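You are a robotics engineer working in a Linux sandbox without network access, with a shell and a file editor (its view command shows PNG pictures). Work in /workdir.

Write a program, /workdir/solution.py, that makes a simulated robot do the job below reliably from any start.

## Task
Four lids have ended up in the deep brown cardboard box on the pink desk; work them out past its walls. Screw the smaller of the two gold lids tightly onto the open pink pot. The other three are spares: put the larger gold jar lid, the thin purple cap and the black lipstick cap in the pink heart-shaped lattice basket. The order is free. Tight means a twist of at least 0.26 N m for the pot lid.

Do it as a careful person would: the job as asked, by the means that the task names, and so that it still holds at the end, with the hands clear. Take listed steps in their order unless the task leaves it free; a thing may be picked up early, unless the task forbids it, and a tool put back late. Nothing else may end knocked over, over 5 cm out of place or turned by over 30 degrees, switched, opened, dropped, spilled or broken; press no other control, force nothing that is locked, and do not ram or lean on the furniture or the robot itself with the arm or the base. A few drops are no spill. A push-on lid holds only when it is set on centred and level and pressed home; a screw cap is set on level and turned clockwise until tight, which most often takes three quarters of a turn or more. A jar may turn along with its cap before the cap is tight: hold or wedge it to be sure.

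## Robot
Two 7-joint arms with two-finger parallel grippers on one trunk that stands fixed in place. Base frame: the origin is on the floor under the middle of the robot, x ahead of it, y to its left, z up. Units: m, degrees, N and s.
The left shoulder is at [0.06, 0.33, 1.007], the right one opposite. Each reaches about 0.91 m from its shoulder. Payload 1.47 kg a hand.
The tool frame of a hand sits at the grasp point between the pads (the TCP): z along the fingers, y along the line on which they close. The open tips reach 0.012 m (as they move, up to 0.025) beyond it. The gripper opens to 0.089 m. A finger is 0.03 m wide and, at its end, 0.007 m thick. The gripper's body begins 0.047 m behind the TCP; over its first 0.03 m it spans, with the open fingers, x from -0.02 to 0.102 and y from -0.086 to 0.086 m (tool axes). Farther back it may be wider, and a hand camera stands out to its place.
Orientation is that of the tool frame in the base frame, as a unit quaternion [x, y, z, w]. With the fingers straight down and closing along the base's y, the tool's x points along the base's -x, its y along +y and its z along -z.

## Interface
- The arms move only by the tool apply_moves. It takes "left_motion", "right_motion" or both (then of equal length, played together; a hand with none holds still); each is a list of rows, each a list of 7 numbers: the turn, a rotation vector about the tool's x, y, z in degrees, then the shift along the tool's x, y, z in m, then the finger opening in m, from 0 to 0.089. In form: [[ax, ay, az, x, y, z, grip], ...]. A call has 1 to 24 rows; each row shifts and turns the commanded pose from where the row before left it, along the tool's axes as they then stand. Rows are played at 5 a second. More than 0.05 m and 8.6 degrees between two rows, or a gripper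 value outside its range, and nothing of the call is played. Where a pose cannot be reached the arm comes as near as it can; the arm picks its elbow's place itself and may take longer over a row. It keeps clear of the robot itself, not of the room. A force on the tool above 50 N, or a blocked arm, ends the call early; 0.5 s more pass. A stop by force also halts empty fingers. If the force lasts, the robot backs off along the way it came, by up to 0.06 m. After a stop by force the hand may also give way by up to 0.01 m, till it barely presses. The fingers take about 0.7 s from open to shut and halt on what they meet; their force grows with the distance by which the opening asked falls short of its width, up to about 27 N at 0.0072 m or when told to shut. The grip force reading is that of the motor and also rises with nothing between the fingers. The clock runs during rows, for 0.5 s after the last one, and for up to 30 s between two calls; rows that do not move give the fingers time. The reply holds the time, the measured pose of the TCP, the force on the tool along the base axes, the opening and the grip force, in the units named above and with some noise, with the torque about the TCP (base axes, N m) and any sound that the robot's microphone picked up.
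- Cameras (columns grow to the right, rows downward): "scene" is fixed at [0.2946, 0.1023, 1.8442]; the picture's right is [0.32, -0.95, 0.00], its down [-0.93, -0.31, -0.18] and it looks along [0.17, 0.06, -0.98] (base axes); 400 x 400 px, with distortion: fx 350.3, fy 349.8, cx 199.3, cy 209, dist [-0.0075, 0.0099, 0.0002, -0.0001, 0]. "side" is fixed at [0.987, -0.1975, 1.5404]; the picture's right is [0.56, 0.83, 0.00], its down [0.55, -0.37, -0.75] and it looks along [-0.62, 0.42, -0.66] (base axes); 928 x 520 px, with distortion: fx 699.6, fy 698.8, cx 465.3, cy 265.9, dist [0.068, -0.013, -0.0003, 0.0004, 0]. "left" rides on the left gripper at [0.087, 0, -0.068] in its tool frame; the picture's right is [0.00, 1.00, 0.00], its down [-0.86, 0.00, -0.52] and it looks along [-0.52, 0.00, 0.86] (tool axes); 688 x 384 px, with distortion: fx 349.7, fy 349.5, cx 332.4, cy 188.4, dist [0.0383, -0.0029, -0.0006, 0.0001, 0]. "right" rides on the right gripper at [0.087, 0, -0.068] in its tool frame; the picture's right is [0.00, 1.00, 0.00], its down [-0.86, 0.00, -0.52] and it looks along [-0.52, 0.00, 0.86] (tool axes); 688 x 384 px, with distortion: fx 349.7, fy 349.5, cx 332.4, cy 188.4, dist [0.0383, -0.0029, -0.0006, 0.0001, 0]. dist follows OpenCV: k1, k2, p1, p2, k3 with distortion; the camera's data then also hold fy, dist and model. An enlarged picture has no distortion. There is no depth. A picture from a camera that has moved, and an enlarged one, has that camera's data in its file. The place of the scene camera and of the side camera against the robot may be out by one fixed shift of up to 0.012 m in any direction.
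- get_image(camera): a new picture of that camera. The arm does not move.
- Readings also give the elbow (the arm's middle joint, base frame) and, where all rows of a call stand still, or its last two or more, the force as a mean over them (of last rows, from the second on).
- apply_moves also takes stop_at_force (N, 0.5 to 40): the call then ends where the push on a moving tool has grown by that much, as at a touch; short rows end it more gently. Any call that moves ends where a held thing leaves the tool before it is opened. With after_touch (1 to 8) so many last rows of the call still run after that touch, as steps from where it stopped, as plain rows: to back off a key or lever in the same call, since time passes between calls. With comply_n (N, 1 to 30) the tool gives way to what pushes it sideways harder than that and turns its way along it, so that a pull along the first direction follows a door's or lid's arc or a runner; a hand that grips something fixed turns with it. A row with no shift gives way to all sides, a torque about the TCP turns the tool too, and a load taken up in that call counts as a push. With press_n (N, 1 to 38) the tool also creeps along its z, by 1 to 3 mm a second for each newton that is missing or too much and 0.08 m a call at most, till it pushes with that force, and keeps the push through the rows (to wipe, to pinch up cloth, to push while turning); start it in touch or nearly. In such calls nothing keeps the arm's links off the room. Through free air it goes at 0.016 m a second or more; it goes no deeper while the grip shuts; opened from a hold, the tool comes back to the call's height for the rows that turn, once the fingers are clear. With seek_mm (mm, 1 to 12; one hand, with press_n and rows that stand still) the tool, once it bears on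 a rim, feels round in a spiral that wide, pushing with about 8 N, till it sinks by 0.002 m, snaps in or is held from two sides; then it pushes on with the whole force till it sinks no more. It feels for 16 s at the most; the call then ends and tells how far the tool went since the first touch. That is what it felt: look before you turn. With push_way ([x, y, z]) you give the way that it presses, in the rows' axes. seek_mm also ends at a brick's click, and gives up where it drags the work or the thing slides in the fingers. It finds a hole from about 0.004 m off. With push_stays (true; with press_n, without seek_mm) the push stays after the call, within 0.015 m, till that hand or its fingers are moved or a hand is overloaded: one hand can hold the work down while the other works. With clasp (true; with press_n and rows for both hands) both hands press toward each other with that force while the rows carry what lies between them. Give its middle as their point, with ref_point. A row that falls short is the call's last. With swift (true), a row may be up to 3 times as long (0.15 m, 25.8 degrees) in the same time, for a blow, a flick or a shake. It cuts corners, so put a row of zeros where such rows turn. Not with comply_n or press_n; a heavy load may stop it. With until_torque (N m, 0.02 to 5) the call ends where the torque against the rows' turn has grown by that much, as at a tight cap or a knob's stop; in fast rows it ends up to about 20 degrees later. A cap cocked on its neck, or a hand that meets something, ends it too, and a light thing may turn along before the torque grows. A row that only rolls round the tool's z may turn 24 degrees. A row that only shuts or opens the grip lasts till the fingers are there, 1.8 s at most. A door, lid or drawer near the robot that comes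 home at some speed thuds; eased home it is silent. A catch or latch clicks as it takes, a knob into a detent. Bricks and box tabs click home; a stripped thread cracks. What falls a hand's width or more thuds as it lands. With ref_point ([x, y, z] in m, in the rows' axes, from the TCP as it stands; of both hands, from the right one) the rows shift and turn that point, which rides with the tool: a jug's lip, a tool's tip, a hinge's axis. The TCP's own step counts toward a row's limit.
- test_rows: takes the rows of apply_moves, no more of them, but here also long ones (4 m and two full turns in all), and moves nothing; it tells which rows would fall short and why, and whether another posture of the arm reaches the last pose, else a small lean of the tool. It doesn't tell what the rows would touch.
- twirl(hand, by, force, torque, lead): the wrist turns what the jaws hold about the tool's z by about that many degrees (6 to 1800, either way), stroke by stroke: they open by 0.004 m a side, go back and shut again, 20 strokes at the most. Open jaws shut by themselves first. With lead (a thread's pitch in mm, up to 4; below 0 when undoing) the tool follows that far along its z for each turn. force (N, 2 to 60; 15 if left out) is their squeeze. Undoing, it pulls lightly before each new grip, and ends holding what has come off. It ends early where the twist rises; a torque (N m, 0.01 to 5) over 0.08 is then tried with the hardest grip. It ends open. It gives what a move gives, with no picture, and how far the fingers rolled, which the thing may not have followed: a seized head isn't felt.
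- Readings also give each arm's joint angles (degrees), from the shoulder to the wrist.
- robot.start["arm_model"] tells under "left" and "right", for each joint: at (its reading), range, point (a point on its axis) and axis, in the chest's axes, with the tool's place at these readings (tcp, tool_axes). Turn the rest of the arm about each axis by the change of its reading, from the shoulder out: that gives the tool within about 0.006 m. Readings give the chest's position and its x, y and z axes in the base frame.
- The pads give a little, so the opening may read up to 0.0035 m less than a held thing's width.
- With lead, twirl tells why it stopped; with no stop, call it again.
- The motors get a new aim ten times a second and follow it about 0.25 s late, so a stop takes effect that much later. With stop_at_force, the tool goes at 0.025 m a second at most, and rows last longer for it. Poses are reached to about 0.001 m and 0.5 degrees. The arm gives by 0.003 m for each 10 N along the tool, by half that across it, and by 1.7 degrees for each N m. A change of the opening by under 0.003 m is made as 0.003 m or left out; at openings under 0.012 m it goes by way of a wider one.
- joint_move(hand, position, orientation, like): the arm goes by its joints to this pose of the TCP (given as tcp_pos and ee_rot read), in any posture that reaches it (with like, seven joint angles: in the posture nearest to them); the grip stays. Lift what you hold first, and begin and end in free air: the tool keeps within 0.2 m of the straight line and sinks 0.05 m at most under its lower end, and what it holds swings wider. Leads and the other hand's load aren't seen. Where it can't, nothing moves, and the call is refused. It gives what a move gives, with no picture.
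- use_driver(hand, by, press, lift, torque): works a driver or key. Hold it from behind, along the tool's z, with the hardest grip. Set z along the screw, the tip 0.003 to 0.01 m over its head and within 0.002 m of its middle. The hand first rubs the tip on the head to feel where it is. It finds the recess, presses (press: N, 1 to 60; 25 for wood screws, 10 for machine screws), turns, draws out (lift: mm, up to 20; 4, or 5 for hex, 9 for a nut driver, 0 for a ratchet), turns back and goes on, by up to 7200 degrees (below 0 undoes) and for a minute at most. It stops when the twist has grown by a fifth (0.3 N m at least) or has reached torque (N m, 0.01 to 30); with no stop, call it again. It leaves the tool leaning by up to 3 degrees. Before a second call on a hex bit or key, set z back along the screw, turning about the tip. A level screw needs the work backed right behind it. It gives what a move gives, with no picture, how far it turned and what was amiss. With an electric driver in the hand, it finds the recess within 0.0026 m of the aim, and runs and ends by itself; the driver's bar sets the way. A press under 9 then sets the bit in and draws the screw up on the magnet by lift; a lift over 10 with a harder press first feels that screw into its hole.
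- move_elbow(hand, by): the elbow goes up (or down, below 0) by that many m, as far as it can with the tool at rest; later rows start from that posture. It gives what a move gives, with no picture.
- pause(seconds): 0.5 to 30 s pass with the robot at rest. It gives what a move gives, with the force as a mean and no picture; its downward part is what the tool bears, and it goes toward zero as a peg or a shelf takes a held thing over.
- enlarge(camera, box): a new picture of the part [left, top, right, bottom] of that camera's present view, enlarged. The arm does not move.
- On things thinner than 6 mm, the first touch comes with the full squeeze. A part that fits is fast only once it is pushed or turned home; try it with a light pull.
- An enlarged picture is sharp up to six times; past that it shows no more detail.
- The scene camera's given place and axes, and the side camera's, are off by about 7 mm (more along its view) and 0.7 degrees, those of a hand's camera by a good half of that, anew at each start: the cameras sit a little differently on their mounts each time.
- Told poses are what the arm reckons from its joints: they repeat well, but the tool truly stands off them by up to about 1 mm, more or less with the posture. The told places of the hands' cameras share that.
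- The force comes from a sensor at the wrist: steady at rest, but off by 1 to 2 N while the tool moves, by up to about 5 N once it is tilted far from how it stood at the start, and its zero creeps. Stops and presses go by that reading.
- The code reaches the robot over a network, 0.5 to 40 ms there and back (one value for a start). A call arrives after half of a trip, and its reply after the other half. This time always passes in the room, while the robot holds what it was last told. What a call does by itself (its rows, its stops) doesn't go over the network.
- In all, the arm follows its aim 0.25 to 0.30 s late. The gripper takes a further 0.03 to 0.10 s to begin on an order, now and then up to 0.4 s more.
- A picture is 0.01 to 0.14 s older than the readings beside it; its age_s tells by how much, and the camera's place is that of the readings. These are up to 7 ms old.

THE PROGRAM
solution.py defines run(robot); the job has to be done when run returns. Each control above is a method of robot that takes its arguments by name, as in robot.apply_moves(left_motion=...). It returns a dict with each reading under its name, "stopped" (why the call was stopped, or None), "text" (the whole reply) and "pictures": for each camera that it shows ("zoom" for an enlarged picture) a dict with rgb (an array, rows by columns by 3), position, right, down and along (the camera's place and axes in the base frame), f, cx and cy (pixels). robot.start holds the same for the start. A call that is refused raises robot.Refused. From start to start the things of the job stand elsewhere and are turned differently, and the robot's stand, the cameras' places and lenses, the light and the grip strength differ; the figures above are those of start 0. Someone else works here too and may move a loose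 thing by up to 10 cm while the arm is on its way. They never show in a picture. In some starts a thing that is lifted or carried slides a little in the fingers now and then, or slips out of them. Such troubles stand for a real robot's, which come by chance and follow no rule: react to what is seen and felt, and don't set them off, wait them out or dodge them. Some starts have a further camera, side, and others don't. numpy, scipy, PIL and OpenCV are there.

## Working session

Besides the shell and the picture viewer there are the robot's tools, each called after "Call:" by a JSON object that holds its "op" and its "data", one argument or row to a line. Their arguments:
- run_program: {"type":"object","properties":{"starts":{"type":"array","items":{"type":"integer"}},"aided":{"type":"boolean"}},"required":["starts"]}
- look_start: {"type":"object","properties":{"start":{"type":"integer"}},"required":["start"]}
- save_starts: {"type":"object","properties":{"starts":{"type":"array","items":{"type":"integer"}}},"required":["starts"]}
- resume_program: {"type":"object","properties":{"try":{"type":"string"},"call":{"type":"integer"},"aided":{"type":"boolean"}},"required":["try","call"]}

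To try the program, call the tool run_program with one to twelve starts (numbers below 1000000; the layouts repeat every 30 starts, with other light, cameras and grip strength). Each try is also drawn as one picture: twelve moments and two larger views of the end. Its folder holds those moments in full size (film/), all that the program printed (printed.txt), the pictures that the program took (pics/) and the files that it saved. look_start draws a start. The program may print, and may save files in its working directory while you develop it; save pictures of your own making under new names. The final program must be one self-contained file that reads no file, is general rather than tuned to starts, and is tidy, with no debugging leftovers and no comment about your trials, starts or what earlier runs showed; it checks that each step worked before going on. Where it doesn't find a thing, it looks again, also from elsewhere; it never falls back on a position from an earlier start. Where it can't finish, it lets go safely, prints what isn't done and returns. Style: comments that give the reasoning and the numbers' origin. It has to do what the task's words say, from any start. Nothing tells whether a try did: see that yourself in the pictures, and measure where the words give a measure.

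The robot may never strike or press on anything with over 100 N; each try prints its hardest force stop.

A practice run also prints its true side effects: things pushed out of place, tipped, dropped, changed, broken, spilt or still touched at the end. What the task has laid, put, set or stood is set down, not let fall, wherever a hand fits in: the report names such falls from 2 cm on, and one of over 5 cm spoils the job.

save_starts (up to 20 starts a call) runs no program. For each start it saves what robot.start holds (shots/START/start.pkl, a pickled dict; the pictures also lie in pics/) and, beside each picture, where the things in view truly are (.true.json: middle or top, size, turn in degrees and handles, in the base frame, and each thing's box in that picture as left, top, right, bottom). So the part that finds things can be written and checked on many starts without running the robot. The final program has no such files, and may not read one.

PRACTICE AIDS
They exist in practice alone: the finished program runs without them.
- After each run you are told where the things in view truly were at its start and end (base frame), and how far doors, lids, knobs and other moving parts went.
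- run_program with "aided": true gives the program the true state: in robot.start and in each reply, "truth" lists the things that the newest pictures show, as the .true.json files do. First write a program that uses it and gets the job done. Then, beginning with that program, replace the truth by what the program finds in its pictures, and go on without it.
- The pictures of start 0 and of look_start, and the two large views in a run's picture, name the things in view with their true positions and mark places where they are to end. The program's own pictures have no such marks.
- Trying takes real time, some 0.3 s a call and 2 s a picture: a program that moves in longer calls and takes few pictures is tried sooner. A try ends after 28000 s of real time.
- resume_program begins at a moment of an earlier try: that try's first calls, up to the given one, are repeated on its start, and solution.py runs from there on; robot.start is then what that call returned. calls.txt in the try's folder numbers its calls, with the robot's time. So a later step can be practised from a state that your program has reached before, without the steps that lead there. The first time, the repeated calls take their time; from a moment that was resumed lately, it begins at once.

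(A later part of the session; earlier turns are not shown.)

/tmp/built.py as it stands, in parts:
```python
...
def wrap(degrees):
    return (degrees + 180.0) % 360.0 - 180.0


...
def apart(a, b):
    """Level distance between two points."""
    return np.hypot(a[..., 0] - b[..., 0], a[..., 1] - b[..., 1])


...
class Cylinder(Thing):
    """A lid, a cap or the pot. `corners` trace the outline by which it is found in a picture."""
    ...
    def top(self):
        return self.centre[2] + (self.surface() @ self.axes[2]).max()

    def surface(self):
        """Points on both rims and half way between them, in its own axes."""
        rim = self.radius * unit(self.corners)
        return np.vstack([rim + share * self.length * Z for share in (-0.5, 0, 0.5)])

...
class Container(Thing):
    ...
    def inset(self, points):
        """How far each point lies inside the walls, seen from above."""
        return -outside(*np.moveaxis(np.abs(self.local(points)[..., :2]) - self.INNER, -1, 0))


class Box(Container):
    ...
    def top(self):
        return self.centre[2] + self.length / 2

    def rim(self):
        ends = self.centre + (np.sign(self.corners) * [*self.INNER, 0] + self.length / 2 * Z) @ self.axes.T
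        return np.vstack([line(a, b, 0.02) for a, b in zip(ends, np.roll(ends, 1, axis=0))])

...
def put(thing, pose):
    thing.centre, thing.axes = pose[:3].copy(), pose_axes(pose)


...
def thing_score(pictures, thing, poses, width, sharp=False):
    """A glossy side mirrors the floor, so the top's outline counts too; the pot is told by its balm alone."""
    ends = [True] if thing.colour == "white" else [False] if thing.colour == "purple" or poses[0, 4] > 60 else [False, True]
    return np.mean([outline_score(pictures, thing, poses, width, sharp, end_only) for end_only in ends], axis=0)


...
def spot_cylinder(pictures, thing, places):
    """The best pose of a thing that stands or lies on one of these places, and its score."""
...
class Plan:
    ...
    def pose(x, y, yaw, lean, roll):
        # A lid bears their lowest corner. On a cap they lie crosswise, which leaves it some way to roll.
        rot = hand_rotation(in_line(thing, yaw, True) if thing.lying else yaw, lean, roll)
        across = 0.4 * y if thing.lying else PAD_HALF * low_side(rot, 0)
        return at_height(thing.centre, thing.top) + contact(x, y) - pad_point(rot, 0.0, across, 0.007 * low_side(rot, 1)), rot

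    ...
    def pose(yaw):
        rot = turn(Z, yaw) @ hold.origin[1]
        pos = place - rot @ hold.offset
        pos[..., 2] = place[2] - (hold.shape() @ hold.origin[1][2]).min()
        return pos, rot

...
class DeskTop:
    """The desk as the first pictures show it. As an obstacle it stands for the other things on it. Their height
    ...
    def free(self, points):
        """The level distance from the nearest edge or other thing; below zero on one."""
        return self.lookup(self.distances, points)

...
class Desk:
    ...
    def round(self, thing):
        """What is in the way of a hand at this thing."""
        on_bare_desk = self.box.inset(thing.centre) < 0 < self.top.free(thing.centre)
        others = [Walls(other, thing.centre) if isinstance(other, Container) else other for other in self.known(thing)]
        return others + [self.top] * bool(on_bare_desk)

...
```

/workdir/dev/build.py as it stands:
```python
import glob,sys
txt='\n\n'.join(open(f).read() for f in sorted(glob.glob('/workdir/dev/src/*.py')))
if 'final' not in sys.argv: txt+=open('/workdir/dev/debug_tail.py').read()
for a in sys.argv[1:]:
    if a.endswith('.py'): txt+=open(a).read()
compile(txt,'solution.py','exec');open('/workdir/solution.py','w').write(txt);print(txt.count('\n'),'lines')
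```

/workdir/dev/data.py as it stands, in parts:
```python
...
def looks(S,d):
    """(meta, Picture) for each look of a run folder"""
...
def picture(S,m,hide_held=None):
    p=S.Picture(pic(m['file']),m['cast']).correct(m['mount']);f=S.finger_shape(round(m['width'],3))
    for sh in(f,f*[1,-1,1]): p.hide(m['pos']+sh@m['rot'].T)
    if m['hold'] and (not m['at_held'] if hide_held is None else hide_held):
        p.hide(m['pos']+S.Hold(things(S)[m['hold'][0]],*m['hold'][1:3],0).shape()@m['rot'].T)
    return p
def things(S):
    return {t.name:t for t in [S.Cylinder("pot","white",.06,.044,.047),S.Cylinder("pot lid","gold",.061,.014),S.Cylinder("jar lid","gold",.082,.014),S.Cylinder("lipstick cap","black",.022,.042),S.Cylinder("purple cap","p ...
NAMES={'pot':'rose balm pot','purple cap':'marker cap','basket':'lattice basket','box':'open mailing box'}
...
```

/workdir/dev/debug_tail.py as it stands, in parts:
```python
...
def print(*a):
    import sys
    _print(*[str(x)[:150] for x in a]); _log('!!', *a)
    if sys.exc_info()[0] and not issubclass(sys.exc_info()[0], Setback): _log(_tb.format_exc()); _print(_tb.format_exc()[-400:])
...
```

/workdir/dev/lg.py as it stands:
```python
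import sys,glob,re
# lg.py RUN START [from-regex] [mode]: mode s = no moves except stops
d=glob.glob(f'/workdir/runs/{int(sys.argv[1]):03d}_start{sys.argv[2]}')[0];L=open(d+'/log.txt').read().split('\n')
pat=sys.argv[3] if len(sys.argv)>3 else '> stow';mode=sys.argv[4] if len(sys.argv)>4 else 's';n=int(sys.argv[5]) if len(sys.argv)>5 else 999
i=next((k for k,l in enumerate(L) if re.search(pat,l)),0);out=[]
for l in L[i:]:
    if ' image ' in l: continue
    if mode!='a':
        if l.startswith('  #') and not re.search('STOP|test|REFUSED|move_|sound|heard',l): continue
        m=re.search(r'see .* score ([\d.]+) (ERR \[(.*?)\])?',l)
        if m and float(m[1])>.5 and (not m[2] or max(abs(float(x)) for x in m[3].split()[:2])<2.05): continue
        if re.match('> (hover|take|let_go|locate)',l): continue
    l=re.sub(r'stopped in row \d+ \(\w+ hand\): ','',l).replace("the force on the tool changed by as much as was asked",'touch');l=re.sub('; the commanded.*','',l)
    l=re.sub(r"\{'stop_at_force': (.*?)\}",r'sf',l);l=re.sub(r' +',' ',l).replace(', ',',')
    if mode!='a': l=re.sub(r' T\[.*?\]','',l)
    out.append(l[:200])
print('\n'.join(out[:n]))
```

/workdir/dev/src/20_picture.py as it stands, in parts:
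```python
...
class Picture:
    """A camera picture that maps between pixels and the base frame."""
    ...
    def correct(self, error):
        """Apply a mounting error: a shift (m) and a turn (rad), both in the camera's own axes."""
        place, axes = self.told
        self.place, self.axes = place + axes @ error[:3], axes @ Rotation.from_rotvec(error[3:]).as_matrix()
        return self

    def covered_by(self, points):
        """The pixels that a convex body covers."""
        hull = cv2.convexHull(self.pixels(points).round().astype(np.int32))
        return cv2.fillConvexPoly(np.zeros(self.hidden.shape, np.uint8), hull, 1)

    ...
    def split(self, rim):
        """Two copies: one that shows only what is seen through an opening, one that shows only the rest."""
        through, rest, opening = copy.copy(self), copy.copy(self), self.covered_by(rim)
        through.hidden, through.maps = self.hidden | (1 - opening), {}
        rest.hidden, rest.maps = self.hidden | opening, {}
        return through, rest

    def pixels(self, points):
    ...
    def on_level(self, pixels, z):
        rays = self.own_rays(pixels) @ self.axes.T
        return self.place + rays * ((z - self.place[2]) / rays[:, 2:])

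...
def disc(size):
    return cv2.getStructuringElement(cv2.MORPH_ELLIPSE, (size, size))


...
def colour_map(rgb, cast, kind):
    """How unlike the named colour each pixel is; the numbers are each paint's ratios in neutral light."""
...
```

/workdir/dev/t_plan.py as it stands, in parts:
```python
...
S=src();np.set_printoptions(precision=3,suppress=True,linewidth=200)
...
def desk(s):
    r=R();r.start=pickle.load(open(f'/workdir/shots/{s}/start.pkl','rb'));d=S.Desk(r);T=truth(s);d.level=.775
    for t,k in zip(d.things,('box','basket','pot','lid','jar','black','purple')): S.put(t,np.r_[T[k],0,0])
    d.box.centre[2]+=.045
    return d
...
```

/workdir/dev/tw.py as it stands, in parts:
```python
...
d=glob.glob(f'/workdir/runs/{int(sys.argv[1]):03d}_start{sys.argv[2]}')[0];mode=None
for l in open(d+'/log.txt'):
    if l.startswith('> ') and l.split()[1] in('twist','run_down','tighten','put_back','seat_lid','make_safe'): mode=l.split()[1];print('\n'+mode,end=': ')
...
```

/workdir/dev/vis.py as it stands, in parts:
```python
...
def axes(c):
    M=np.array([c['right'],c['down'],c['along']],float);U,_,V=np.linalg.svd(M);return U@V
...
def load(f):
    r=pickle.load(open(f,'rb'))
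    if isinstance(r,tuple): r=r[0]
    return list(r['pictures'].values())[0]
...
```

View /workdir/dev/m.png

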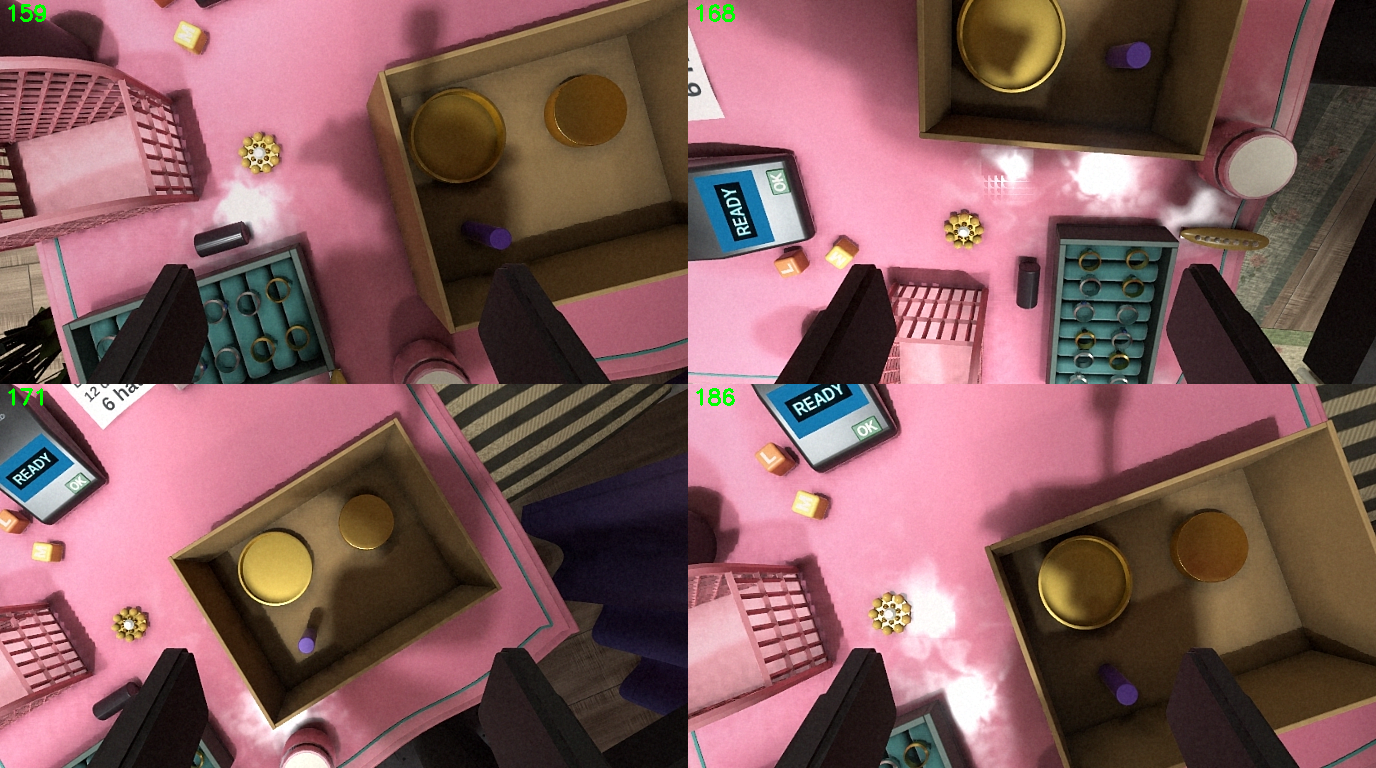

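```bash
cd /workdir; grep -nE -B3 'left the tool' runs/02[012]_*/log.txt | grep -E 'apply' | sed -E 's/ +/ /g; s/F\[.*e\[[^]]*\]//; s/runs\///; s/\/log.txt//; s/; the comm.*//; s/stopped in //' | cut -c1-190
```

```text
021_start0-135- #103 t156.6 apply l n5 p[0.5353, 0.0202, 0.9151] a[159. 0. 0.]  H[0. 0.2 0.3]/0/0 
021_start0:138: #105 t159.5 apply l n24 p[0.561, 0.0851, 1.0052] a[197. 0. 1.]  H[-62.6 115.1 186.3]/90/1 STOP row 8 (left hand): the held thing left the tool
021_start10:179: #129 t221.9 apply l n24 p[0.7228, 0.1492, 1.005] a[318. -6. 17.]  H[ 46.6 -141.8 147.6]/180/28 STOP row 10 (left hand): the held thing left the tool
021_start10-396- #262 t454.0 apply l n4 p[0.8043, 0.1764, 0.9894] a[358. -18. 1.]  H[ 0.2 0.3 -0. ]/3/3 
021_start10:397: #263 t456.8 apply l n7 {'stop_at_force': 3.0} p[0.8091, 0.1752, 0.9287] a[358. -18. 1.]  H[27.5 -0.6 76.6]/1/3 STOP row 3 (left hand): the held thing left the tool
021_start20-172- #135 t215.2 apply r n3 p[0.3526, 0.0105, 0.8156] a[254. 62. 0.]  
021_start20-173- #136 t216.9 apply r n6 p[0.3233, -0.0912, 0.8721] a[254. 62. 0.]  
021_start20:175: #137 t219.1 apply l n10 p[0.3761, 0.0133, 0.8624] a[197. -1. 1.]  H[ 7.5 -12.9 31.3]/0/1 STOP row 8 (left hand): the held thing left the tool
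022_start10-322- #162 t283.6 apply r n5 p[0.6855, -0.1792, 0.9155] a[168. 0. 0.]  H[ 0. -0.2 0.5]/0/0 
022_start10:325: #164 t287.0 apply r n11 p[0.5512, 0.1107, 0.9149] a[168. 0. 0.]  H[-87.4 7.9 138.6]/165/0 STOP row 11 (right hand): the held thing left the tool
022_start13-187- #81 t113.4 apply l n6 p[0.6101, 0.0063, 0.9157] a[201. 31. -0.]  H[ 0.2 -0.8 -0. ]/0/0 
022_start13:190: #83 t115.6 apply l n22 p[0.6181, 0.0684, 0.9474] a[228. 24. 10.]  H[-122.6 -32.1 100.1]/0/12 STOP row 5 (left hand): the held thing left the tool
022_start3-191- #81 t114.7 apply l n6 p[0.559, 0.0535, 0.9143] a[201. 32. 0.]  H[ 1.9 0. -0.4]/0/0 
022_start3:194: #83 t117.6 apply l n22 p[0.5744, 0.1755, 0.9594] a[255. 16. 17.]  H[-128.1 -45.9 122.2]/180/23 STOP row 9 (left hand): the held thing left the tool
022_start3-880- #348 t644.8 apply r n3 p[0.5784, -0.055, 0.803] a[294. 0. 0.]  
022_start3-882- #349 t646.4 apply r n3 p[0.5784, -0.055, 0.8029] a[294. 0. 0.]  
022_start3:883: #350 t648.0 apply r n6 p[0.5779, -0.0547, 0.9154] a[294. 0. -0.]  H[ -1. -3.4 113. ]/0/0 STOP row 6 (right hand): the held thing left the tool
```

```bash
cd /workdir; python3 dev/lg.py 022 13 'DROP +lipstick cap 8' s 400 | grep -vE 'see (pot|jar|box|purple|basket)' | grep -vE 'score 0\.[0-4]' | head -75 | cut -c1-150
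```

```text
> DROP lipstick cap 8 26
!! put the lipstick cap in the basket: the lipstick cap slipped out of the fingers
> make_safe 
> stow lipstick cap
 see lipstick cap [ 0.4514 0.1995 0.7861 90.375 90. ] score 0.55 ERR [-132.6 -188.5 -9.9] tilt 180 yaw 7.0
 see lipstick cap [ 0.5396 0.1847 0.7861 23.25 90. ] score 0.50 ERR [ -44.4 -203.3 -9.9] tilt 180 yaw 7.0
 see lipstick cap [ 0.4987 0.033 0.7901 61.5 90. ] score 0.55 ERR [ -85.3 -355. -5.9] tilt 180 yaw 7.0
 see lipstick cap [ 0.8561 0.1392 0.7861 10.125 90. ] score 0.63 ERR [ 272.1 -248.8 -9.9] tilt 180 yaw 7.0
 see lipstick cap [ 0.5319 0.1803 0.7861 1.125 90. ] score 0.58 ERR [ -52.1 -207.7 -9.9] tilt 180 yaw 7.0
 see lipstick cap [ 0.8158 0.137 0.7861 4.5 90. ] score 0.57 ERR [ 231.8 -251. -9.9] tilt 180 yaw 7.0
 see lipstick cap [ 0.4797 0.1777 0.7861 1.5 90. ] score 0.55 ERR [-104.3 -210.3 -9.9] tilt 180 yaw 7.0
 see lipstick cap [ 0.8875 0.1767 0.7861 92.625 90. ] score 0.54 ERR [ 303.5 -211.3 -9.9] tilt 180 yaw 7.0
 see lipstick cap [ 0.8943 0.2308 0.7861 5.25 90. ] score 0.52 ERR [ 310.3 -157.2 -9.9] tilt 180 yaw 7.0
 see lipstick cap [ 0.4927 -0.0041 0.7901 103.875 90. ] score 0.52 ERR [ -91.3 -392.1 -5.9] tilt 180 yaw 7.0
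 #172 t261.8 move_ l n0 {'by': 0.15} p[0.3396,0.3293,1.1966] a[180. 0. 0.] F[0.1,0.3,0.0] w0.0888 g0.0 J7 13.5 e[-0.04 0.41 1.28] 
 see lipstick cap [ 0.4897 0.0206 0.7901 61.5 90. ] score 0.61 ERR [ -94.3 -367.4 -5.9] tilt 180 yaw 7.0
> pick left lipstick cap 
 plan_grasp [0.5056 0.012 0.8099] [152. -20. 0.] room -0.0153 w0.042 [0. 0. 0.]
 plan_grasp [0.5164 0.0336 0.81 ] [152. -21. 0.] room -0.0050 w0.042 [0.0115 0.0212 0. ]
> slide left lipstick cap 
 plan_grasp [0.5164 0.0336 0.81 ] [152. -21. 0.] room -0.0050 w0.042 [0.0115 0.0212 0. ]
 plan_slide [0.5096 0.0245 0.823 ] [150. -14. -7.] room -0.0003 w0.0 [0.016 0.0295 0. ]
 #181 t282.2 apply l n12 sf p[0.5106,0.0241,0.8218] a[150. -14. -7.] F[-0.2,0.4,0.6] w0.0 g22.6 J7 5.5 e[0.22 0.19 1.22] STOP touch
 see lipstick cap [ 0.5137 0.0287 0.7901 54.75 90. ] score 0.58 ERR [ -70.3 -359.3 -5.9] tilt 180 yaw 7.0
 plan_grasp [0.5284 0.0183 0.8099] [145. -20. 0.] room -0.0104 w0.042 [0. 0. 0.]
 plan_grasp [0.5547 0.061 0.8104] [325. 25. 0.] room -0.0010 w0.042 [0.0289 0.0408 0. ]
> slide left lipstick cap 
 plan_grasp [0.5547 0.061 0.8104] [325. 25. 0.] room -0.0010 w0.042 [0.0289 0.0408 0. ]
 plan_slide [0.5288 0.0223 0.8225] [143. -15. -6.] room -0.0002 w0.0 [0.0401 0.0567 0. ]
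 see lipstick cap [ 0.5158 0.0287 0.7901 57.5 90. ] score 0.51 ERR [ -68.2 -359.3 -5.9] tilt 180 yaw 7.0
 #194 t309.0 apply l n12 sf p[0.5319,0.0225,0.8164] a[143. -15. -6.] F[-0.1,0.1,1.4] w0.0 g22.1 J7 -1.4 e[0.23 0.18 1.2 ] STOP touch
 see lipstick cap [ 0.5204 0.0883 0.7901 60.75 90. ] score 0.54 ERR [ -63.6 -299.7 -5.9] tilt 180 yaw 7.0
 plan_grasp [0.5361 0.0795 0.8099] [151. -20. 0.] room -0.0128 w0.042 [0. 0. 0.]
 plan_grasp [0.5476 0.1029 0.8098] [151. -20. 0.] room -0.0045 w0.042 [0.0127 0.0227 0. ]
> slide left lipstick cap 
 plan_grasp [0.5476 0.1029 0.8098] [151. -20. 0.] room -0.0045 w0.042 [0.0127 0.0227 0. ]
 plan_slide [0.5381 0.0886 0.8231] [149. -13. -6.] room 0.0005 w0.0 [0.0177 0.0315 0. ]
 #207 t336.9 apply l n11 sf p[0.5383,0.0886,0.8219] a[149. -13. -6.] F[0.1,0.0,0.8] w0.0 g22.6 J7 -1.2 e[0.22 0.22 1.23] STOP touch
 see lipstick cap [ 0.539 0.1246 0.7901 79.875 90. ] score 0.55 ERR [ -45. -263.4 -5.9] tilt 180 yaw 7.0
 plan_grasp [0.5475 0.1231 0.8092] [170. -15. 0.] room -0.0081 w0.042 [0. 0. 0.]
!! put the lipstick cap in the basket: the hand has no room at the lipstick cap
> make_safe 
> stow lipstick cap
 see lipstick cap [ 0.5315 0.1195 0.7901 51.375 90. ] score 0.52 ERR [ -52.5 -268.5 -5.9] tilt 180 yaw 7.0
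> pick left lipstick cap 
 plan_grasp [0.5457 0.1082 0.8099] [141. -20. 0.] room -0.0193 w0.042 [0. 0. 0.]
 plan_grasp [0.5638 0.1352 0.8103] [141. -24. 0.] room -0.0049 w0.042 [0.0202 0.0253 0. ]
> slide left lipstick cap 
 plan_grasp [0.5638 0.1352 0.8103] [141. -24. 0.] room -0.0049 w0.042 [0.0202 0.0253 0. ]
 plan_slide [0.5515 0.1189 0.8224] [140. -15. -4.] room -0.0033 w0.0 [0.0281 0.0352 0. ]
!! put the lipstick cap in the basket: the hand has no room at the lipstick cap
> make_safe 
> stow lipstick cap
 see lipstick cap [ 0.5376 0.1066 0.7901 103.125 90. ] score 0.53 ERR [ -46.4 -281.4 -5.9] tilt 180 yaw 7.0
> pick left lipstick cap 
 plan_grasp [0.5548 0.1106 0.8098] [193. -19. 0.] room -0.0045 w0.042 [-0. 0. 0.]
 plan_grasp [0.5554 0.0594 0.8076] [13. 7. 0.] room 0.0008 w0.042 [ 0.0114 -0.0487 -0. ]
> slide left lipstick cap 
 plan_grasp [0.5554 0.0594 0.8076] [13. 7. 0.] room 0.0008 w0.042 [ 0.0114 -0.0487 -0. ]
 plan_slide [0.5517 0.1075 0.8238] [194. -9. 4.] room 0.0038 w0.0 [ 0.0158 -0.0676 -0. ]
 see lipstick cap [ 0.542 0.137 0.7901 56.625 90. ] score 0.53 ERR [ -42. -251. -5.9] tilt 180 yaw 7.0
!! put the lipstick cap in the basket: the fingertips did not come down on the lipstick cap
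> make_safe 
> stow lipstick cap
 see lipstick cap [ 0.5422 0.103 0.7901 113.125 90. ] score 0.51 ERR [ -41.8 -285. -5.9] tilt 180 yaw 7.0
 see lipstick cap [ 0.5332 0.1229 0.7901 52.5 90. ] score 0.66 ERR [ -50.8 -265.1 -5.9] tilt 180 yaw 7.0
> pick left lipstick cap 
 plan_grasp [0.5476 0.1119 0.8099] [142. -20. 0.] room -0.0169 w0.042 [0. 0. 0.]
 plan_grasp [0.5625 0.1328 0.8099] [142. -21. 0.] room -0.0045 w0.042 [0.0157 0.0204 0. ]
> slide left lipstick cap 
 plan_grasp [0.5625 0.1328 0.8099] [142. -21. 0.] room -0.0045 w0.042 [0.0157 0.0204 0. ]
 plan_slide [0.5547 0.1247 0.8227] [141. -15. -7.] room -0.0008 w0.0 [0.0217 0.0283 0. ]
 #240 t403.3 apply l n11 sf p[0.5549,0.1238,0.8218] a[141. -15. -7.] F[0.0,0.0,0.9] w0.0 g22.4 J7 -10.1 e[0.23 0.22 1.23] STOP touch
 see lipstick cap [ 0.5348 0.1237 0.7901 54. 90. ] score 0.53 ERR [ -49.2 -264.3 -5.9] tilt 180 yaw 7.0
 plan_grasp [0.5495 0.1131 0.8099] [144. -20. 0.] room -0.0191 w0.042 [0. 0. 0.]
```

```bash
cd /workdir; grep -H '^cpu' runs/02[012]_*/log.txt; ls runs/021_start10 | head -20; ls -la --time-style=full-iso runs/022_start10/pics | sed -n '4,60p' | awk '{print $7,$9}' | cut -c1-8,19- | tr '\n' ' '; tail -3 runs/021_start10/calls.txt; nproc
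```

```text
runs/020_start19/log.txt:cpu 40
runs/020_start22/log.txt:cpu 42
runs/020_start5/log.txt:cpu 33
runs/020_start9/log.txt:cpu 38
runs/021_start0/log.txt:cpu 45
runs/021_start1/log.txt:cpu 21
runs/021_start10/log.txt:cpu 53
runs/021_start20/log.txt:cpu 25
runs/021_start25/log.txt:cpu 22
runs/021_start9/log.txt:cpu 21
runs/022_start10/log.txt:cpu 60
runs/022_start13/log.txt:cpu 149
runs/022_start3/log.txt:cpu 157
runs/022_start7/log.txt:cpu 145
calls.txt
film
film.png
log.txt
looks.pkl
pics
printed.txt
solution.py
00:00:00 000_left.json 00:00:00 000_left.png 00:00:00 000_right.json 00:00:00 000_right.png 00:00:00 000_scene.json 00:00:00 000_scene.png 00:00:00 000_side.json 00:00:00 000_side.png 00:00:00 007_left.json 00:00:00 007_left.png 00:00:00 011_left.json 00:00:00 011_left.png 00:00:00 014_left.json 00:00:00 014_left.png 00:00:00 017_left.json 00:00:00 017_left.png 00:00:00 021_left.json 00:00:00 021_left.png 00:00:00 024_left.json 00:00:00 024_left.png 00:00:00 027_left.json 00:00:00 027_left.png 00:00:00 034_right.json 00:00:00 034_right.png 00:00:00 037_right.json 00:00:00 037_right.png 00:00:00 041_right.json 00:00:00 041_right.png 00:00:00 044_right.json 00:00:00 044_right.png 00:00:00 048_right.json 00:00:00 048_right.png 00:00:00 051_right.json 00:00:00 051_right.png 00:00:00 055_right.json 00:00:00 055_right.png 00:00:00 062_left.json 00:00:00 062_left.png 00:00:00 065_left.json 00:00:00 065_left.png 00:00:00 071_right.json 00:00:00 071_right.png 00:00:00 075_right.json 00:00:00 075_right.png 00:00:00 089_right.json 00:00:00 089_right.png 00:00:00 092_right.json 00:00:00 092_right.png 00:00:00 113_left.json 00:00:00 113_left.png 00:00:00 117_left.json 00:00:00 117_left.png 00:00:00 129_left.json 00:00:00 129_left.png 00:00:00 143_left.json 00:00:00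 143_left.png 00:00:00 147_left.json 353 617.0 s apply_moves
354 617.0 s test_rows
355 620.2 s apply_moves
2
```

```bash
cd /workdir; cat dev/data.py dev/t_plan.py dev/mk.py; python3 - <<'E'
import pickle
f=open('/workdir/runs/022_start7/looks.pkl','rb');L=[]
try:
    while 1: L.append(pickle.load(f))
except EOFError: pass
print([m for m in L if m['n']==159][0]['truth']['lipstick cap'])
E
```

```text
import glob,json,cv2,numpy as np,pickle,os,sys,types
def src(*names):
    m=types.ModuleType('s');sys.modules['s']=m
    txt='\n'.join(open(f).read() for f in sorted(glob.glob('/workdir/dev/src/*.py')) if not names or any(n in f for n in names))
    open('/tmp/built.py','w').write(txt)
    exec(compile(txt,'/tmp/built.py','exec'),m.__dict__);return m
def pic(f):
    c=json.load(open(f[:-4]+'.json'));c['rgb']=cv2.imread(f)[:,:,::-1].copy();return c
RUNS=sorted(glob.glob('/workdir/runs/01[45]_start*'),key=lambda d:int(d.split('start')[-1]))
def views(d,cam): return [pic(f) for f in sorted(glob.glob(f'{d}/pics/*_{cam}.png')) if not os.path.basename(f).startswith('000')]
def truth(s):
    T={}
    for f in glob.glob(f'/workdir/shots/{s%30}/pics/*.true.json'):
        for t in json.load(open(f))['things']: T[t['name']]=np.array(t.get('centre',t.get('top')))
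    box=T['marker cap']-[-.045,.06,0];box[2]=.775
    o=lambda x,y,z:box+[x,y,z]
    return dict(box=box,basket=o(.093,.367,0),jar=o(.025,.05,.011),lid=o(.03,-.06,.011),black=o(-.035,0,.025),purple=o(-.045,.06,.0335),pot=T['rose balm pot'])
def plane(p,o,u,v,n,m,res):
    a,b=np.meshgrid((np.arange(n)-n/2)*res,(np.arange(m)-m/2)*res)
    uv=p.pixels(np.array(o)+a[...,None]*np.array(u)+b[...,None]*np.array(v)).astype(np.float32)
    im=cv2.remap(p.rgb[:,:,::-1].copy(),uv[...,0],uv[...,1],cv2.INTER_CUBIC)
    k=int(round(.01/res))
    for i in range(n//2%k,n,k):
        for j in range(m//2%k,m,k): im[j-1:j+1,i-1:i+1]=(0,255,0)
    cv2.drawMarker(im,(n//2,m//2),(255,0,0),0,15)
    return im
def calibrated(S,d,cam):
    E=pickle.load(open('/workdir/dev/E.pkl','rb'));out=[]
    for v in views(d,cam):
        p=S.Picture(v);place,axes=p.told;rot=axes@S.CAMERA_AXES.T;pos=place-rot@S.CAMERA_PLACE
        p.correct(E[d,cam])
        for side in(1,-1): p.hide(pos+(S.finger_shape(.089)*[1,side,1])@rot.T)
        out.append(p)
    return out
def looks(S,d):
    """(meta, Picture) for each look of a run folder"""
    from pm import files
    F=files(d);out=[]
    with open(d+'/looks.pkl','rb') as f:
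        while True:
            try: m=pickle.load(f)
            except EOFError: break
            out.append(m);m['file']=F.get(m['n']);m['dir']=d
    return out
def picture(S,m,hide_held=None):
    p=S.Picture(pic(m['file']),m['cast']).correct(m['mount']);f=S.finger_shape(round(m['width'],3))
    for sh in(f,f*[1,-1,1]): p.hide(m['pos']+sh@m['rot'].T)
    if m['hold'] and (not m['at_held'] if hide_held is None else hide_held):
        p.hide(m['pos']+S.Hold(things(S)[m['hold'][0]],*m['hold'][1:3],0).shape()@m['rot'].T)
    return p
def things(S):
    return {t.name:t for t in [S.Cylinder("pot","white",.06,.044,.047),S.Cylinder("pot lid","gold",.061,.014),S.Cylinder("jar lid","gold",.082,.014),S.Cylinder("lipstick cap","black",.022,.042),S.Cylinder("purple cap","purple",.016,.059),S.Box(),S.Basket()]}
NAMES={'pot':'rose balm pot','purple cap':'marker cap','basket':'lattice basket','box':'open mailing box'}
def true(m,name):
    t=m['truth'].get(NAMES.get(name,name));return None if t is None else np.array(t.get('centre',t.get('top')))
import sys,time;sys.path.insert(0,'/workdir/dev')
from data import *
S=src();np.set_printoptions(precision=3,suppress=True,linewidth=200)
class R: pass
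def ang(rot):
    y=rot[:,1];yaw=S.bearing(y)-90;r=(S.turn(S.Z,yaw)@S.FINGERS_DOWN).T@rot
    return np.round([yaw%360,np.degrees(np.arctan2(r[0,2],r[0,0])),np.degrees(np.arcsin(np.clip(y[2],-1,1)))])
def desk(s):
    r=R();r.start=pickle.load(open(f'/workdir/shots/{s}/start.pkl','rb'));d=S.Desk(r);T=truth(s);d.level=.775
    for t,k in zip(d.things,('box','basket','pot','lid','jar','black','purple')): S.put(t,np.r_[T[k],0,0])
    d.box.centre[2]+=.045
    return d
if __name__=='__main__':
  for s in range(30):
    d=desk(s);L,Rr=d.arms;pot=d.pot
    if not L.reaches(pot.centre+.12*S.Z): L,Rr=Rr,L
    t=time.time();p=S.plan_tightening(L,Rr,pot,S.at_height(pot.centre,pot.top+S.GRIP_HEIGHT),[d.box,d.basket])
    print(s,L.name[0],pot.centre[:2],ang(p.rot)[0],f'{p.room:.4f}',ang(p.way[0].rot),round(p.way[1].pos[0]-pot.centre[0],3),round(S.apart(p.way[1].pos-Rr.wrist_back*p.way[1].rot[:,2],Rr.shoulder),3),ang(p.way[1].rot)[0],round(time.time()-t,1))
# mk.py start=mode ... : builds solution.py with dev/x.py and a table of modes per start
import sys,pickle,subprocess
M={}
for a in sys.argv[1:]:
    s,m=a.split('=');M[tuple(round(v,3) for v in pickle.load(open(f'/workdir/shots/{s}/start.pkl','rb'))['left_tcp_pos'])]=m
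open('/tmp/modes.py','w').write(f'\n_MODES = {M!r}\n'+open('/workdir/dev/x.py').read())
subprocess.run(['python3','/workdir/dev/build.py','/tmp/modes.py'])
{'name': 'lipstick cap', 'centre': [0.576, 0.296, 0.786], 'size': [0.022, 0.022, 0.042], 'yaw': 1.0, 'tilt': 90, 'foot_top_z': [0.771, 0.801]}
```

```bash
cd /workdir; cat > dev/t_black.py <<'E'
import sys;sys.path.insert(0,'/workdir/dev')
from t_plan import *
def tpose(m,name):
    t=m['truth'].get(NAMES.get(name,name))
    if t is None: return None
    lying=45<t['tilt']<135
    return np.r_[t['centre'],(t['yaw']+90)*lying,90*lying]
def inner(p,t,pose,shrink=.003):
    c=S.Cylinder('', '', t.width-2*shrink,t.length-2*shrink);S.put(c,pose)
    return (p.covered_by(c.centre+c.surface()@c.axes.T)>0)&(p.hidden==0)
if __name__=='__main__':
  tiles=[]
  for dd,ns in (('022_start7',[159,165,168,186,200,230]),('022_start3',[157,179,186,202,215,250]),('022_start13',[140,160,165,175,186,265]),('021_start0',[90,108,112,116,120,130])):
    L=[m for m in looks(S,'/workdir/runs/'+dd) if m['file']];row=[]
    for n in ns:
        m=min(L,key=lambda m:abs(m['n']-n));p=picture(S,m);pose=tpose(m,'lipstick cap');t=things(S)['lipstick cap']
        fake=m['things']['lipstick cap'][0]
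        for k,c in enumerate((None if pose is None else pose[:3],fake)):
            im=np.zeros((100,100,3),np.uint8)
            if c is not None:
                u,v=p.pixels(c);im=cv2.getRectSubPix(p.rgb,(100,100),(float(u),float(v)))
                if k==0:
                    mask=inner(p,t,pose)
                    if mask.any(): print(dd,m['n'],mask.sum(),'cast',p.cast,'med',np.median(p.rgb[mask],0),'p25',np.percentile(p.rgb[mask],25,axis=0),'score',S.thing_score([p],t,pose[None],.0025))
            row.append(cv2.resize((255*(im/255.)**.55).astype(np.uint8),(130,130)))
    tiles.append(np.hstack(row))
  cv2.imwrite('/workdir/dev/m.png',np.vstack(tiles)[...,::-1])
E
OMP_NUM_THREADS=1 python3 dev/t_black.py
```

```text
022_start7 159 899 cast [-0.012  0.037] med [57. 42. 48.] p25 [49. 35. 41.] score [0.561]
022_start7 165 1053 cast [-0.012  0.037] med [67. 53. 58.] p25 [62. 46. 52.] score [0.576]
022_start7 168 678 cast [-0.012  0.037] med [60. 41. 47.] p25 [56. 35. 41.] score [0.653]
022_start3 159 379 cast [-0.037 -0.012] med [25. 21. 19.] p25 [25. 20. 19.] score [0.743]
022_start3 179 814 cast [-0.037 -0.012] med [12.  8.  7.] p25 [10.  5.  4.] score [0.322]
022_start3 186 1801 cast [-0.037 -0.012] med [15. 10. 11.] p25 [12.  7.  6.] score [0.085]
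022_start3 202 825 cast [-0.037 -0.012] med [16. 11. 10.] p25 [13.  9.  7.] score [0.457]
022_start3 214 784 cast [-0.037 -0.012] med [25. 20. 21.] p25 [21. 16. 16.] score [0.573]
022_start3 249 819 cast [-0.037 -0.012] med [26. 22. 21.] p25 [23. 17. 17.] score [0.516]
022_start13 141 377 cast [-0.059  0.06 ] med [26. 22. 22.] p25 [25. 21. 20.] score [0.895]
022_start13 265 967 cast [-0.059  0.06 ] med [68. 39. 49.] p25 [6. 3. 4.] score [0.668]
021_start0 109 946 cast [0.017 0.017] med [31. 23. 23.] p25 [27. 19. 18.] score [0.632]
021_start0 112 732 cast [0.017 0.017] med [28. 21. 21.] p25 [23. 16. 13.] score [0.53]
021_start0 115 468 cast [0.017 0.017] med [38. 30. 30.] p25 [31. 23. 21.] score [0.442]
```

View /workdir/dev/m.png

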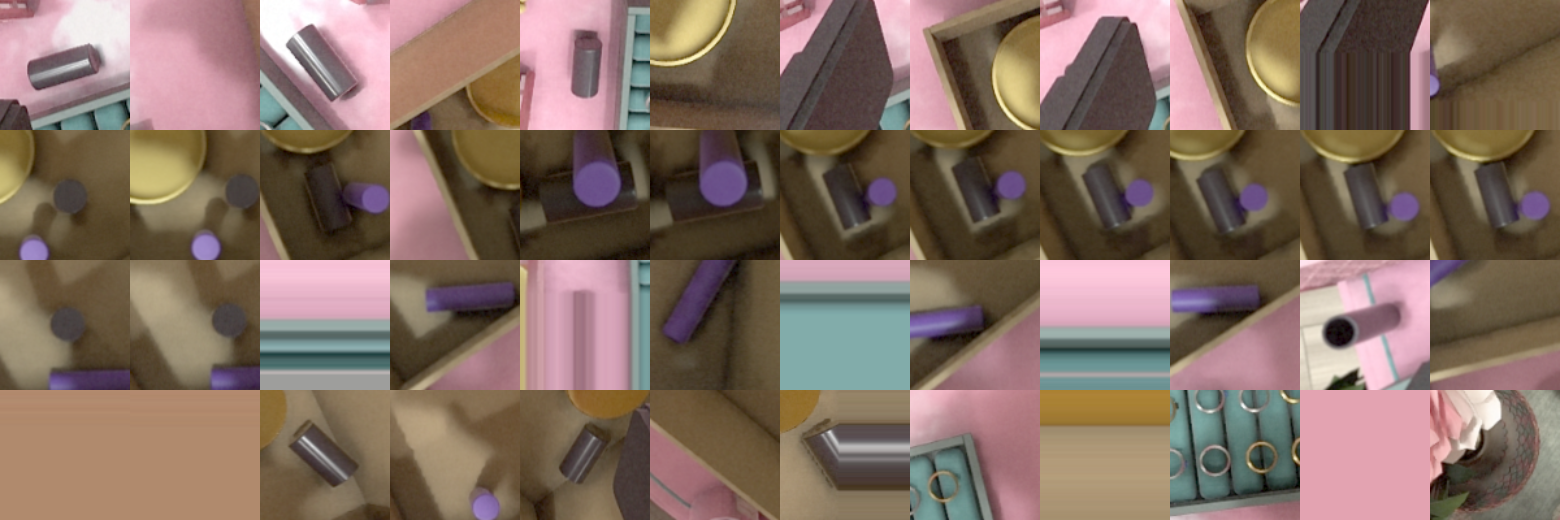

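```bash
cd /workdir; cat > dev/t_black2.py <<'E'
import sys;sys.path.insert(0,'/workdir/dev')
from t_black import *
from multiprocessing import Pool
old=S.colour_map
def variant(k,sig,dark,div,r0,rw,b0):
    def cm(rgb,cast,kind):
        if kind!='black': return old(rgb,cast,kind)
        red,green,blue=np.moveaxis(np.log(cv2.GaussianBlur(rgb.astype(np.float32),(0,0),sig)+k),-1,0)
        reddish,bluish=red-green-cast[0],blue-green-cast[1]
        shade=cv2.morphologyEx(green,cv2.MORPH_OPEN,S.disc(9))
        return np.hypot(np.maximum(np.abs(reddish-r0)-rw,0),bluish-b0)+np.maximum(shade-np.log(dark),0)/div
    return cm
V={'old':old,'a':variant(1.5,1.2,45,2,.2,.15,.03),'b':variant(1.5,1.2,35,2,.2,.15,.03),'c':variant(3,1.0,45,1.5,.2,.15,.03)}
def one(a):
    dd,names=a;s=int(dd.split('start')[-1]);L=looks(S,dd);d=desk(s%30);later={m['arm']:m for m in L};out=[]
    first=[m for m in L if not np.any(m['mount'])];rest=[m for m in L if np.any(m['mount']) and m['file']]
    first=[dict(m,mount=later[m['arm']]['mount'],cast=later[m['arm']]['cast'],things=rest[0]['things'],level=rest[0]['level']) for m in first]
    d.box.centre,d.box.axes=rest[0]['things']['box'];d.top=S.DeskTop([picture(S,m) for m in first],d.box);t=d.caps[0]
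    step=1 if '022_start3' in dd else 2
    for m in first[::7]+rest[::step]:
        if m['hold'] and m['hold'][0]==t.name: continue
        d.level=m['level']
        for x in d.things: x.centre,x.axes=m['things'][x.name]
        b=m['truth'].get('open mailing box')
        if b is None: continue
        S.put(d.box,np.r_[b['centre'],b['yaw']+90,0])
        tp=tpose(m,t.name)
        for name in names:
            S.colour_map=V[name];p=picture(S,m);mid=p.on_level([p.middle],d.level)[0];through,other=p.split(d.box.rim())
            places=d.places(t,mid,.3);inbox=d.box.inset(places)>0;far=np.ones(len(places),bool) if tp is None else S.apart(places,tp)>.03
            tr=(np.nan,np.nan,0,0)
            if tp is not None:
                pp=through if d.box.inset(tp[:3])>0 else other
                full=inner(S.Picture(pic(m['file']),m['cast']).correct(m['mount']),t,tp).sum();vis=inner(pp,t,tp).sum()
                u,v=p.pixels(tp[:3])
                if full and vis>.9*full and 25<u<663 and 25<v<360 and not (d.basket.axes is not None and d.basket.inset(tp[:3])>0):
                    pose,sc=S.spot_cylinder([pp],t,places[~far])
                    err=99 if pose is None or pose[4]!=tp[4] else S.apart(pose,tp)*1e3
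                    tr=(sc,err,0 if pose is None else abs(S.wrap(2*(pose[3]-tp[3])))/2*(tp[4]>0),int(tp[4]>0)+2*int(pp is other))
            fb=S.spot_cylinder([through],t,places[inbox&far])
            fd=S.spot_cylinder([other],t,places[~inbox&far&(d.top.free(places)>.004)])
            ok=lambda f:f[1] if f[0] is not None and (tp is None or S.apart(f[0],tp)>.02) else 0
            out.append((name,dd[-11:],m['n'],*tr,ok(fb),ok(fd),fb[0],fd[0]))
    return out
if __name__=='__main__':
    names=sys.argv[1].split(',')
    D=['/workdir/runs/'+x for x in '022_start3 022_start7 022_start13 022_start10 021_start0 021_start10 020_start19 020_start5 020_start9 020_start22'.split()]
    with Pool(2) as P: O=sum(P.map(one,[(d,names) for d in D],1),[])
    pickle.dump(O,open('/tmp/black.pkl','wb'))
    for name in names:
        A=np.array([o[3:9] for o in O if o[0]==name],float);print(name,len(A))
        for k,l in enumerate(('box stand','box lying','desk stand','desk lying')):
            B=A[np.isfinite(A[:,0])&(A[:,3]==k)]
            if len(B): print('  ',l,len(B),'score',np.percentile(B[:,0],[0,10,50]),'err',np.percentile(B[:,1],[50,90,100]),'ang',np.percentile(B[:,2],[50,90,100]))
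        print('   false box',np.sort(A[:,4])[::-1][:8],'\n   false desk',np.sort(A[:,5])[::-1][:12])
E
time OMP_NUM_THREADS=1 python3 dev/t_black2.py old,a
```

```text
old 202
   box stand 78 score [0.576 0.704 0.771] err [ 0.931  2.28  99.   ] ang [0. 0. 0.]
   box lying 40 score [0.525 0.584 0.667] err [ 2.525 99.    99.   ] ang [ 6.438 16.65  66.875]
   desk stand 2 score [0.67  0.67  0.674] err [0.794 0.817 0.823] ang [0. 0. 0.]
   desk lying 9 score [0.    0.    0.716] err [ 1.371 99.    99.   ] ang [0.625 1.8   2.   ]
   false box [0.731 0.64  0.639 0.629 0.621 0.621 0.615 0.612] 
   false desk [0.737 0.735 0.723 0.703 0.699 0.687 0.686 0.685 0.668 0.668 0.665 0.664]
a 202
   box stand 78 score [0.464 0.7   0.788] err [ 1.008  2.794 99.   ] ang [0. 0. 0.]
   box lying 40 score [0.561 0.618 0.708] err [ 3.339 99.    99.   ] ang [ 4.938 16.738 43.875]
   desk stand 2 score [0.789 0.796 0.822] err [1.154 1.28  1.312] ang [0. 0. 0.]
   desk lying 9 score [0.   0.   0.72] err [ 2.893 99.    99.   ] ang [0.875 5.425 8.125]
   false box [0.733 0.71  0.687 0.681 0.681 0.671 0.67  0.668] 
   false desk [0.837 0.808 0.786 0.786 0.778 0.76  0.759 0.758 0.758 0.756 0.749 0.741]
real	1m13.674s
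user	2m20.453s
sys	0m1.582s
```

```bash
cd /workdir; cat > dev/t_black3.py <<'E'
import sys;sys.path.insert(0,'/workdir/dev')
from t_black2 import *
name=sys.argv[1];O=[o for o in pickle.load(open('/tmp/black.pkl','rb')) if o[0]==name];S.colour_map=V[name];cache={}
def tile(o,pose):
    dd=glob.glob('/workdir/runs/*'+o[1].split('/')[-1])[0]
    if dd not in cache: cache[dd]=looks(S,dd)
    L=cache[dd];m=[m for m in L if m['n']==o[2]][0];later={m['arm']:m for m in L};m=dict(m,mount=later[m['arm']]['mount'],cast=later[m['arm']]['cast']);p=picture(S,m)
    if pose is None: pose=tpose(m,'lipstick cap')
    u,v=map(float,p.pixels(pose[:3]));t=things(S)['lipstick cap'];S.put(t,pose)
    im=(255*(p.rgb/255.)**.55).astype(np.uint8);mp=(np.clip(S.colour_map(p.rgb,p.cast,'black'),0,.8)*318).astype(np.uint8);mp=np.dstack([mp]*3)
    cv2.polylines(mp,[cv2.convexHull(p.pixels(t.centre+t.surface()@t.axes.T).round().astype(np.int32))],1,(0,255,0))
    a=np.vstack([cv2.getRectSubPix(x,(120,120),(u,v)) for x in (im,mp)]);cv2.putText(a,f'{o[1][-3:]}#{o[2]}',(2,12),0,.4,(255,255,0));return a
key=lambda k:sorted(O,key=lambda o:-np.nan_to_num(o[k]))
rows=[[tile(o,o[9]) for o in key(7)[:12]],[tile(o,o[10]) for o in key(8)[:12]],[tile(o,None) for o in key(4)[:12]]]
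cv2.imwrite('/workdir/dev/m.png',np.vstack([np.hstack(r) for r in rows])[...,::-1])
E
OMP_NUM_THREADS=1 python3 dev/t_black3.py a
```

```text
(no output)
```

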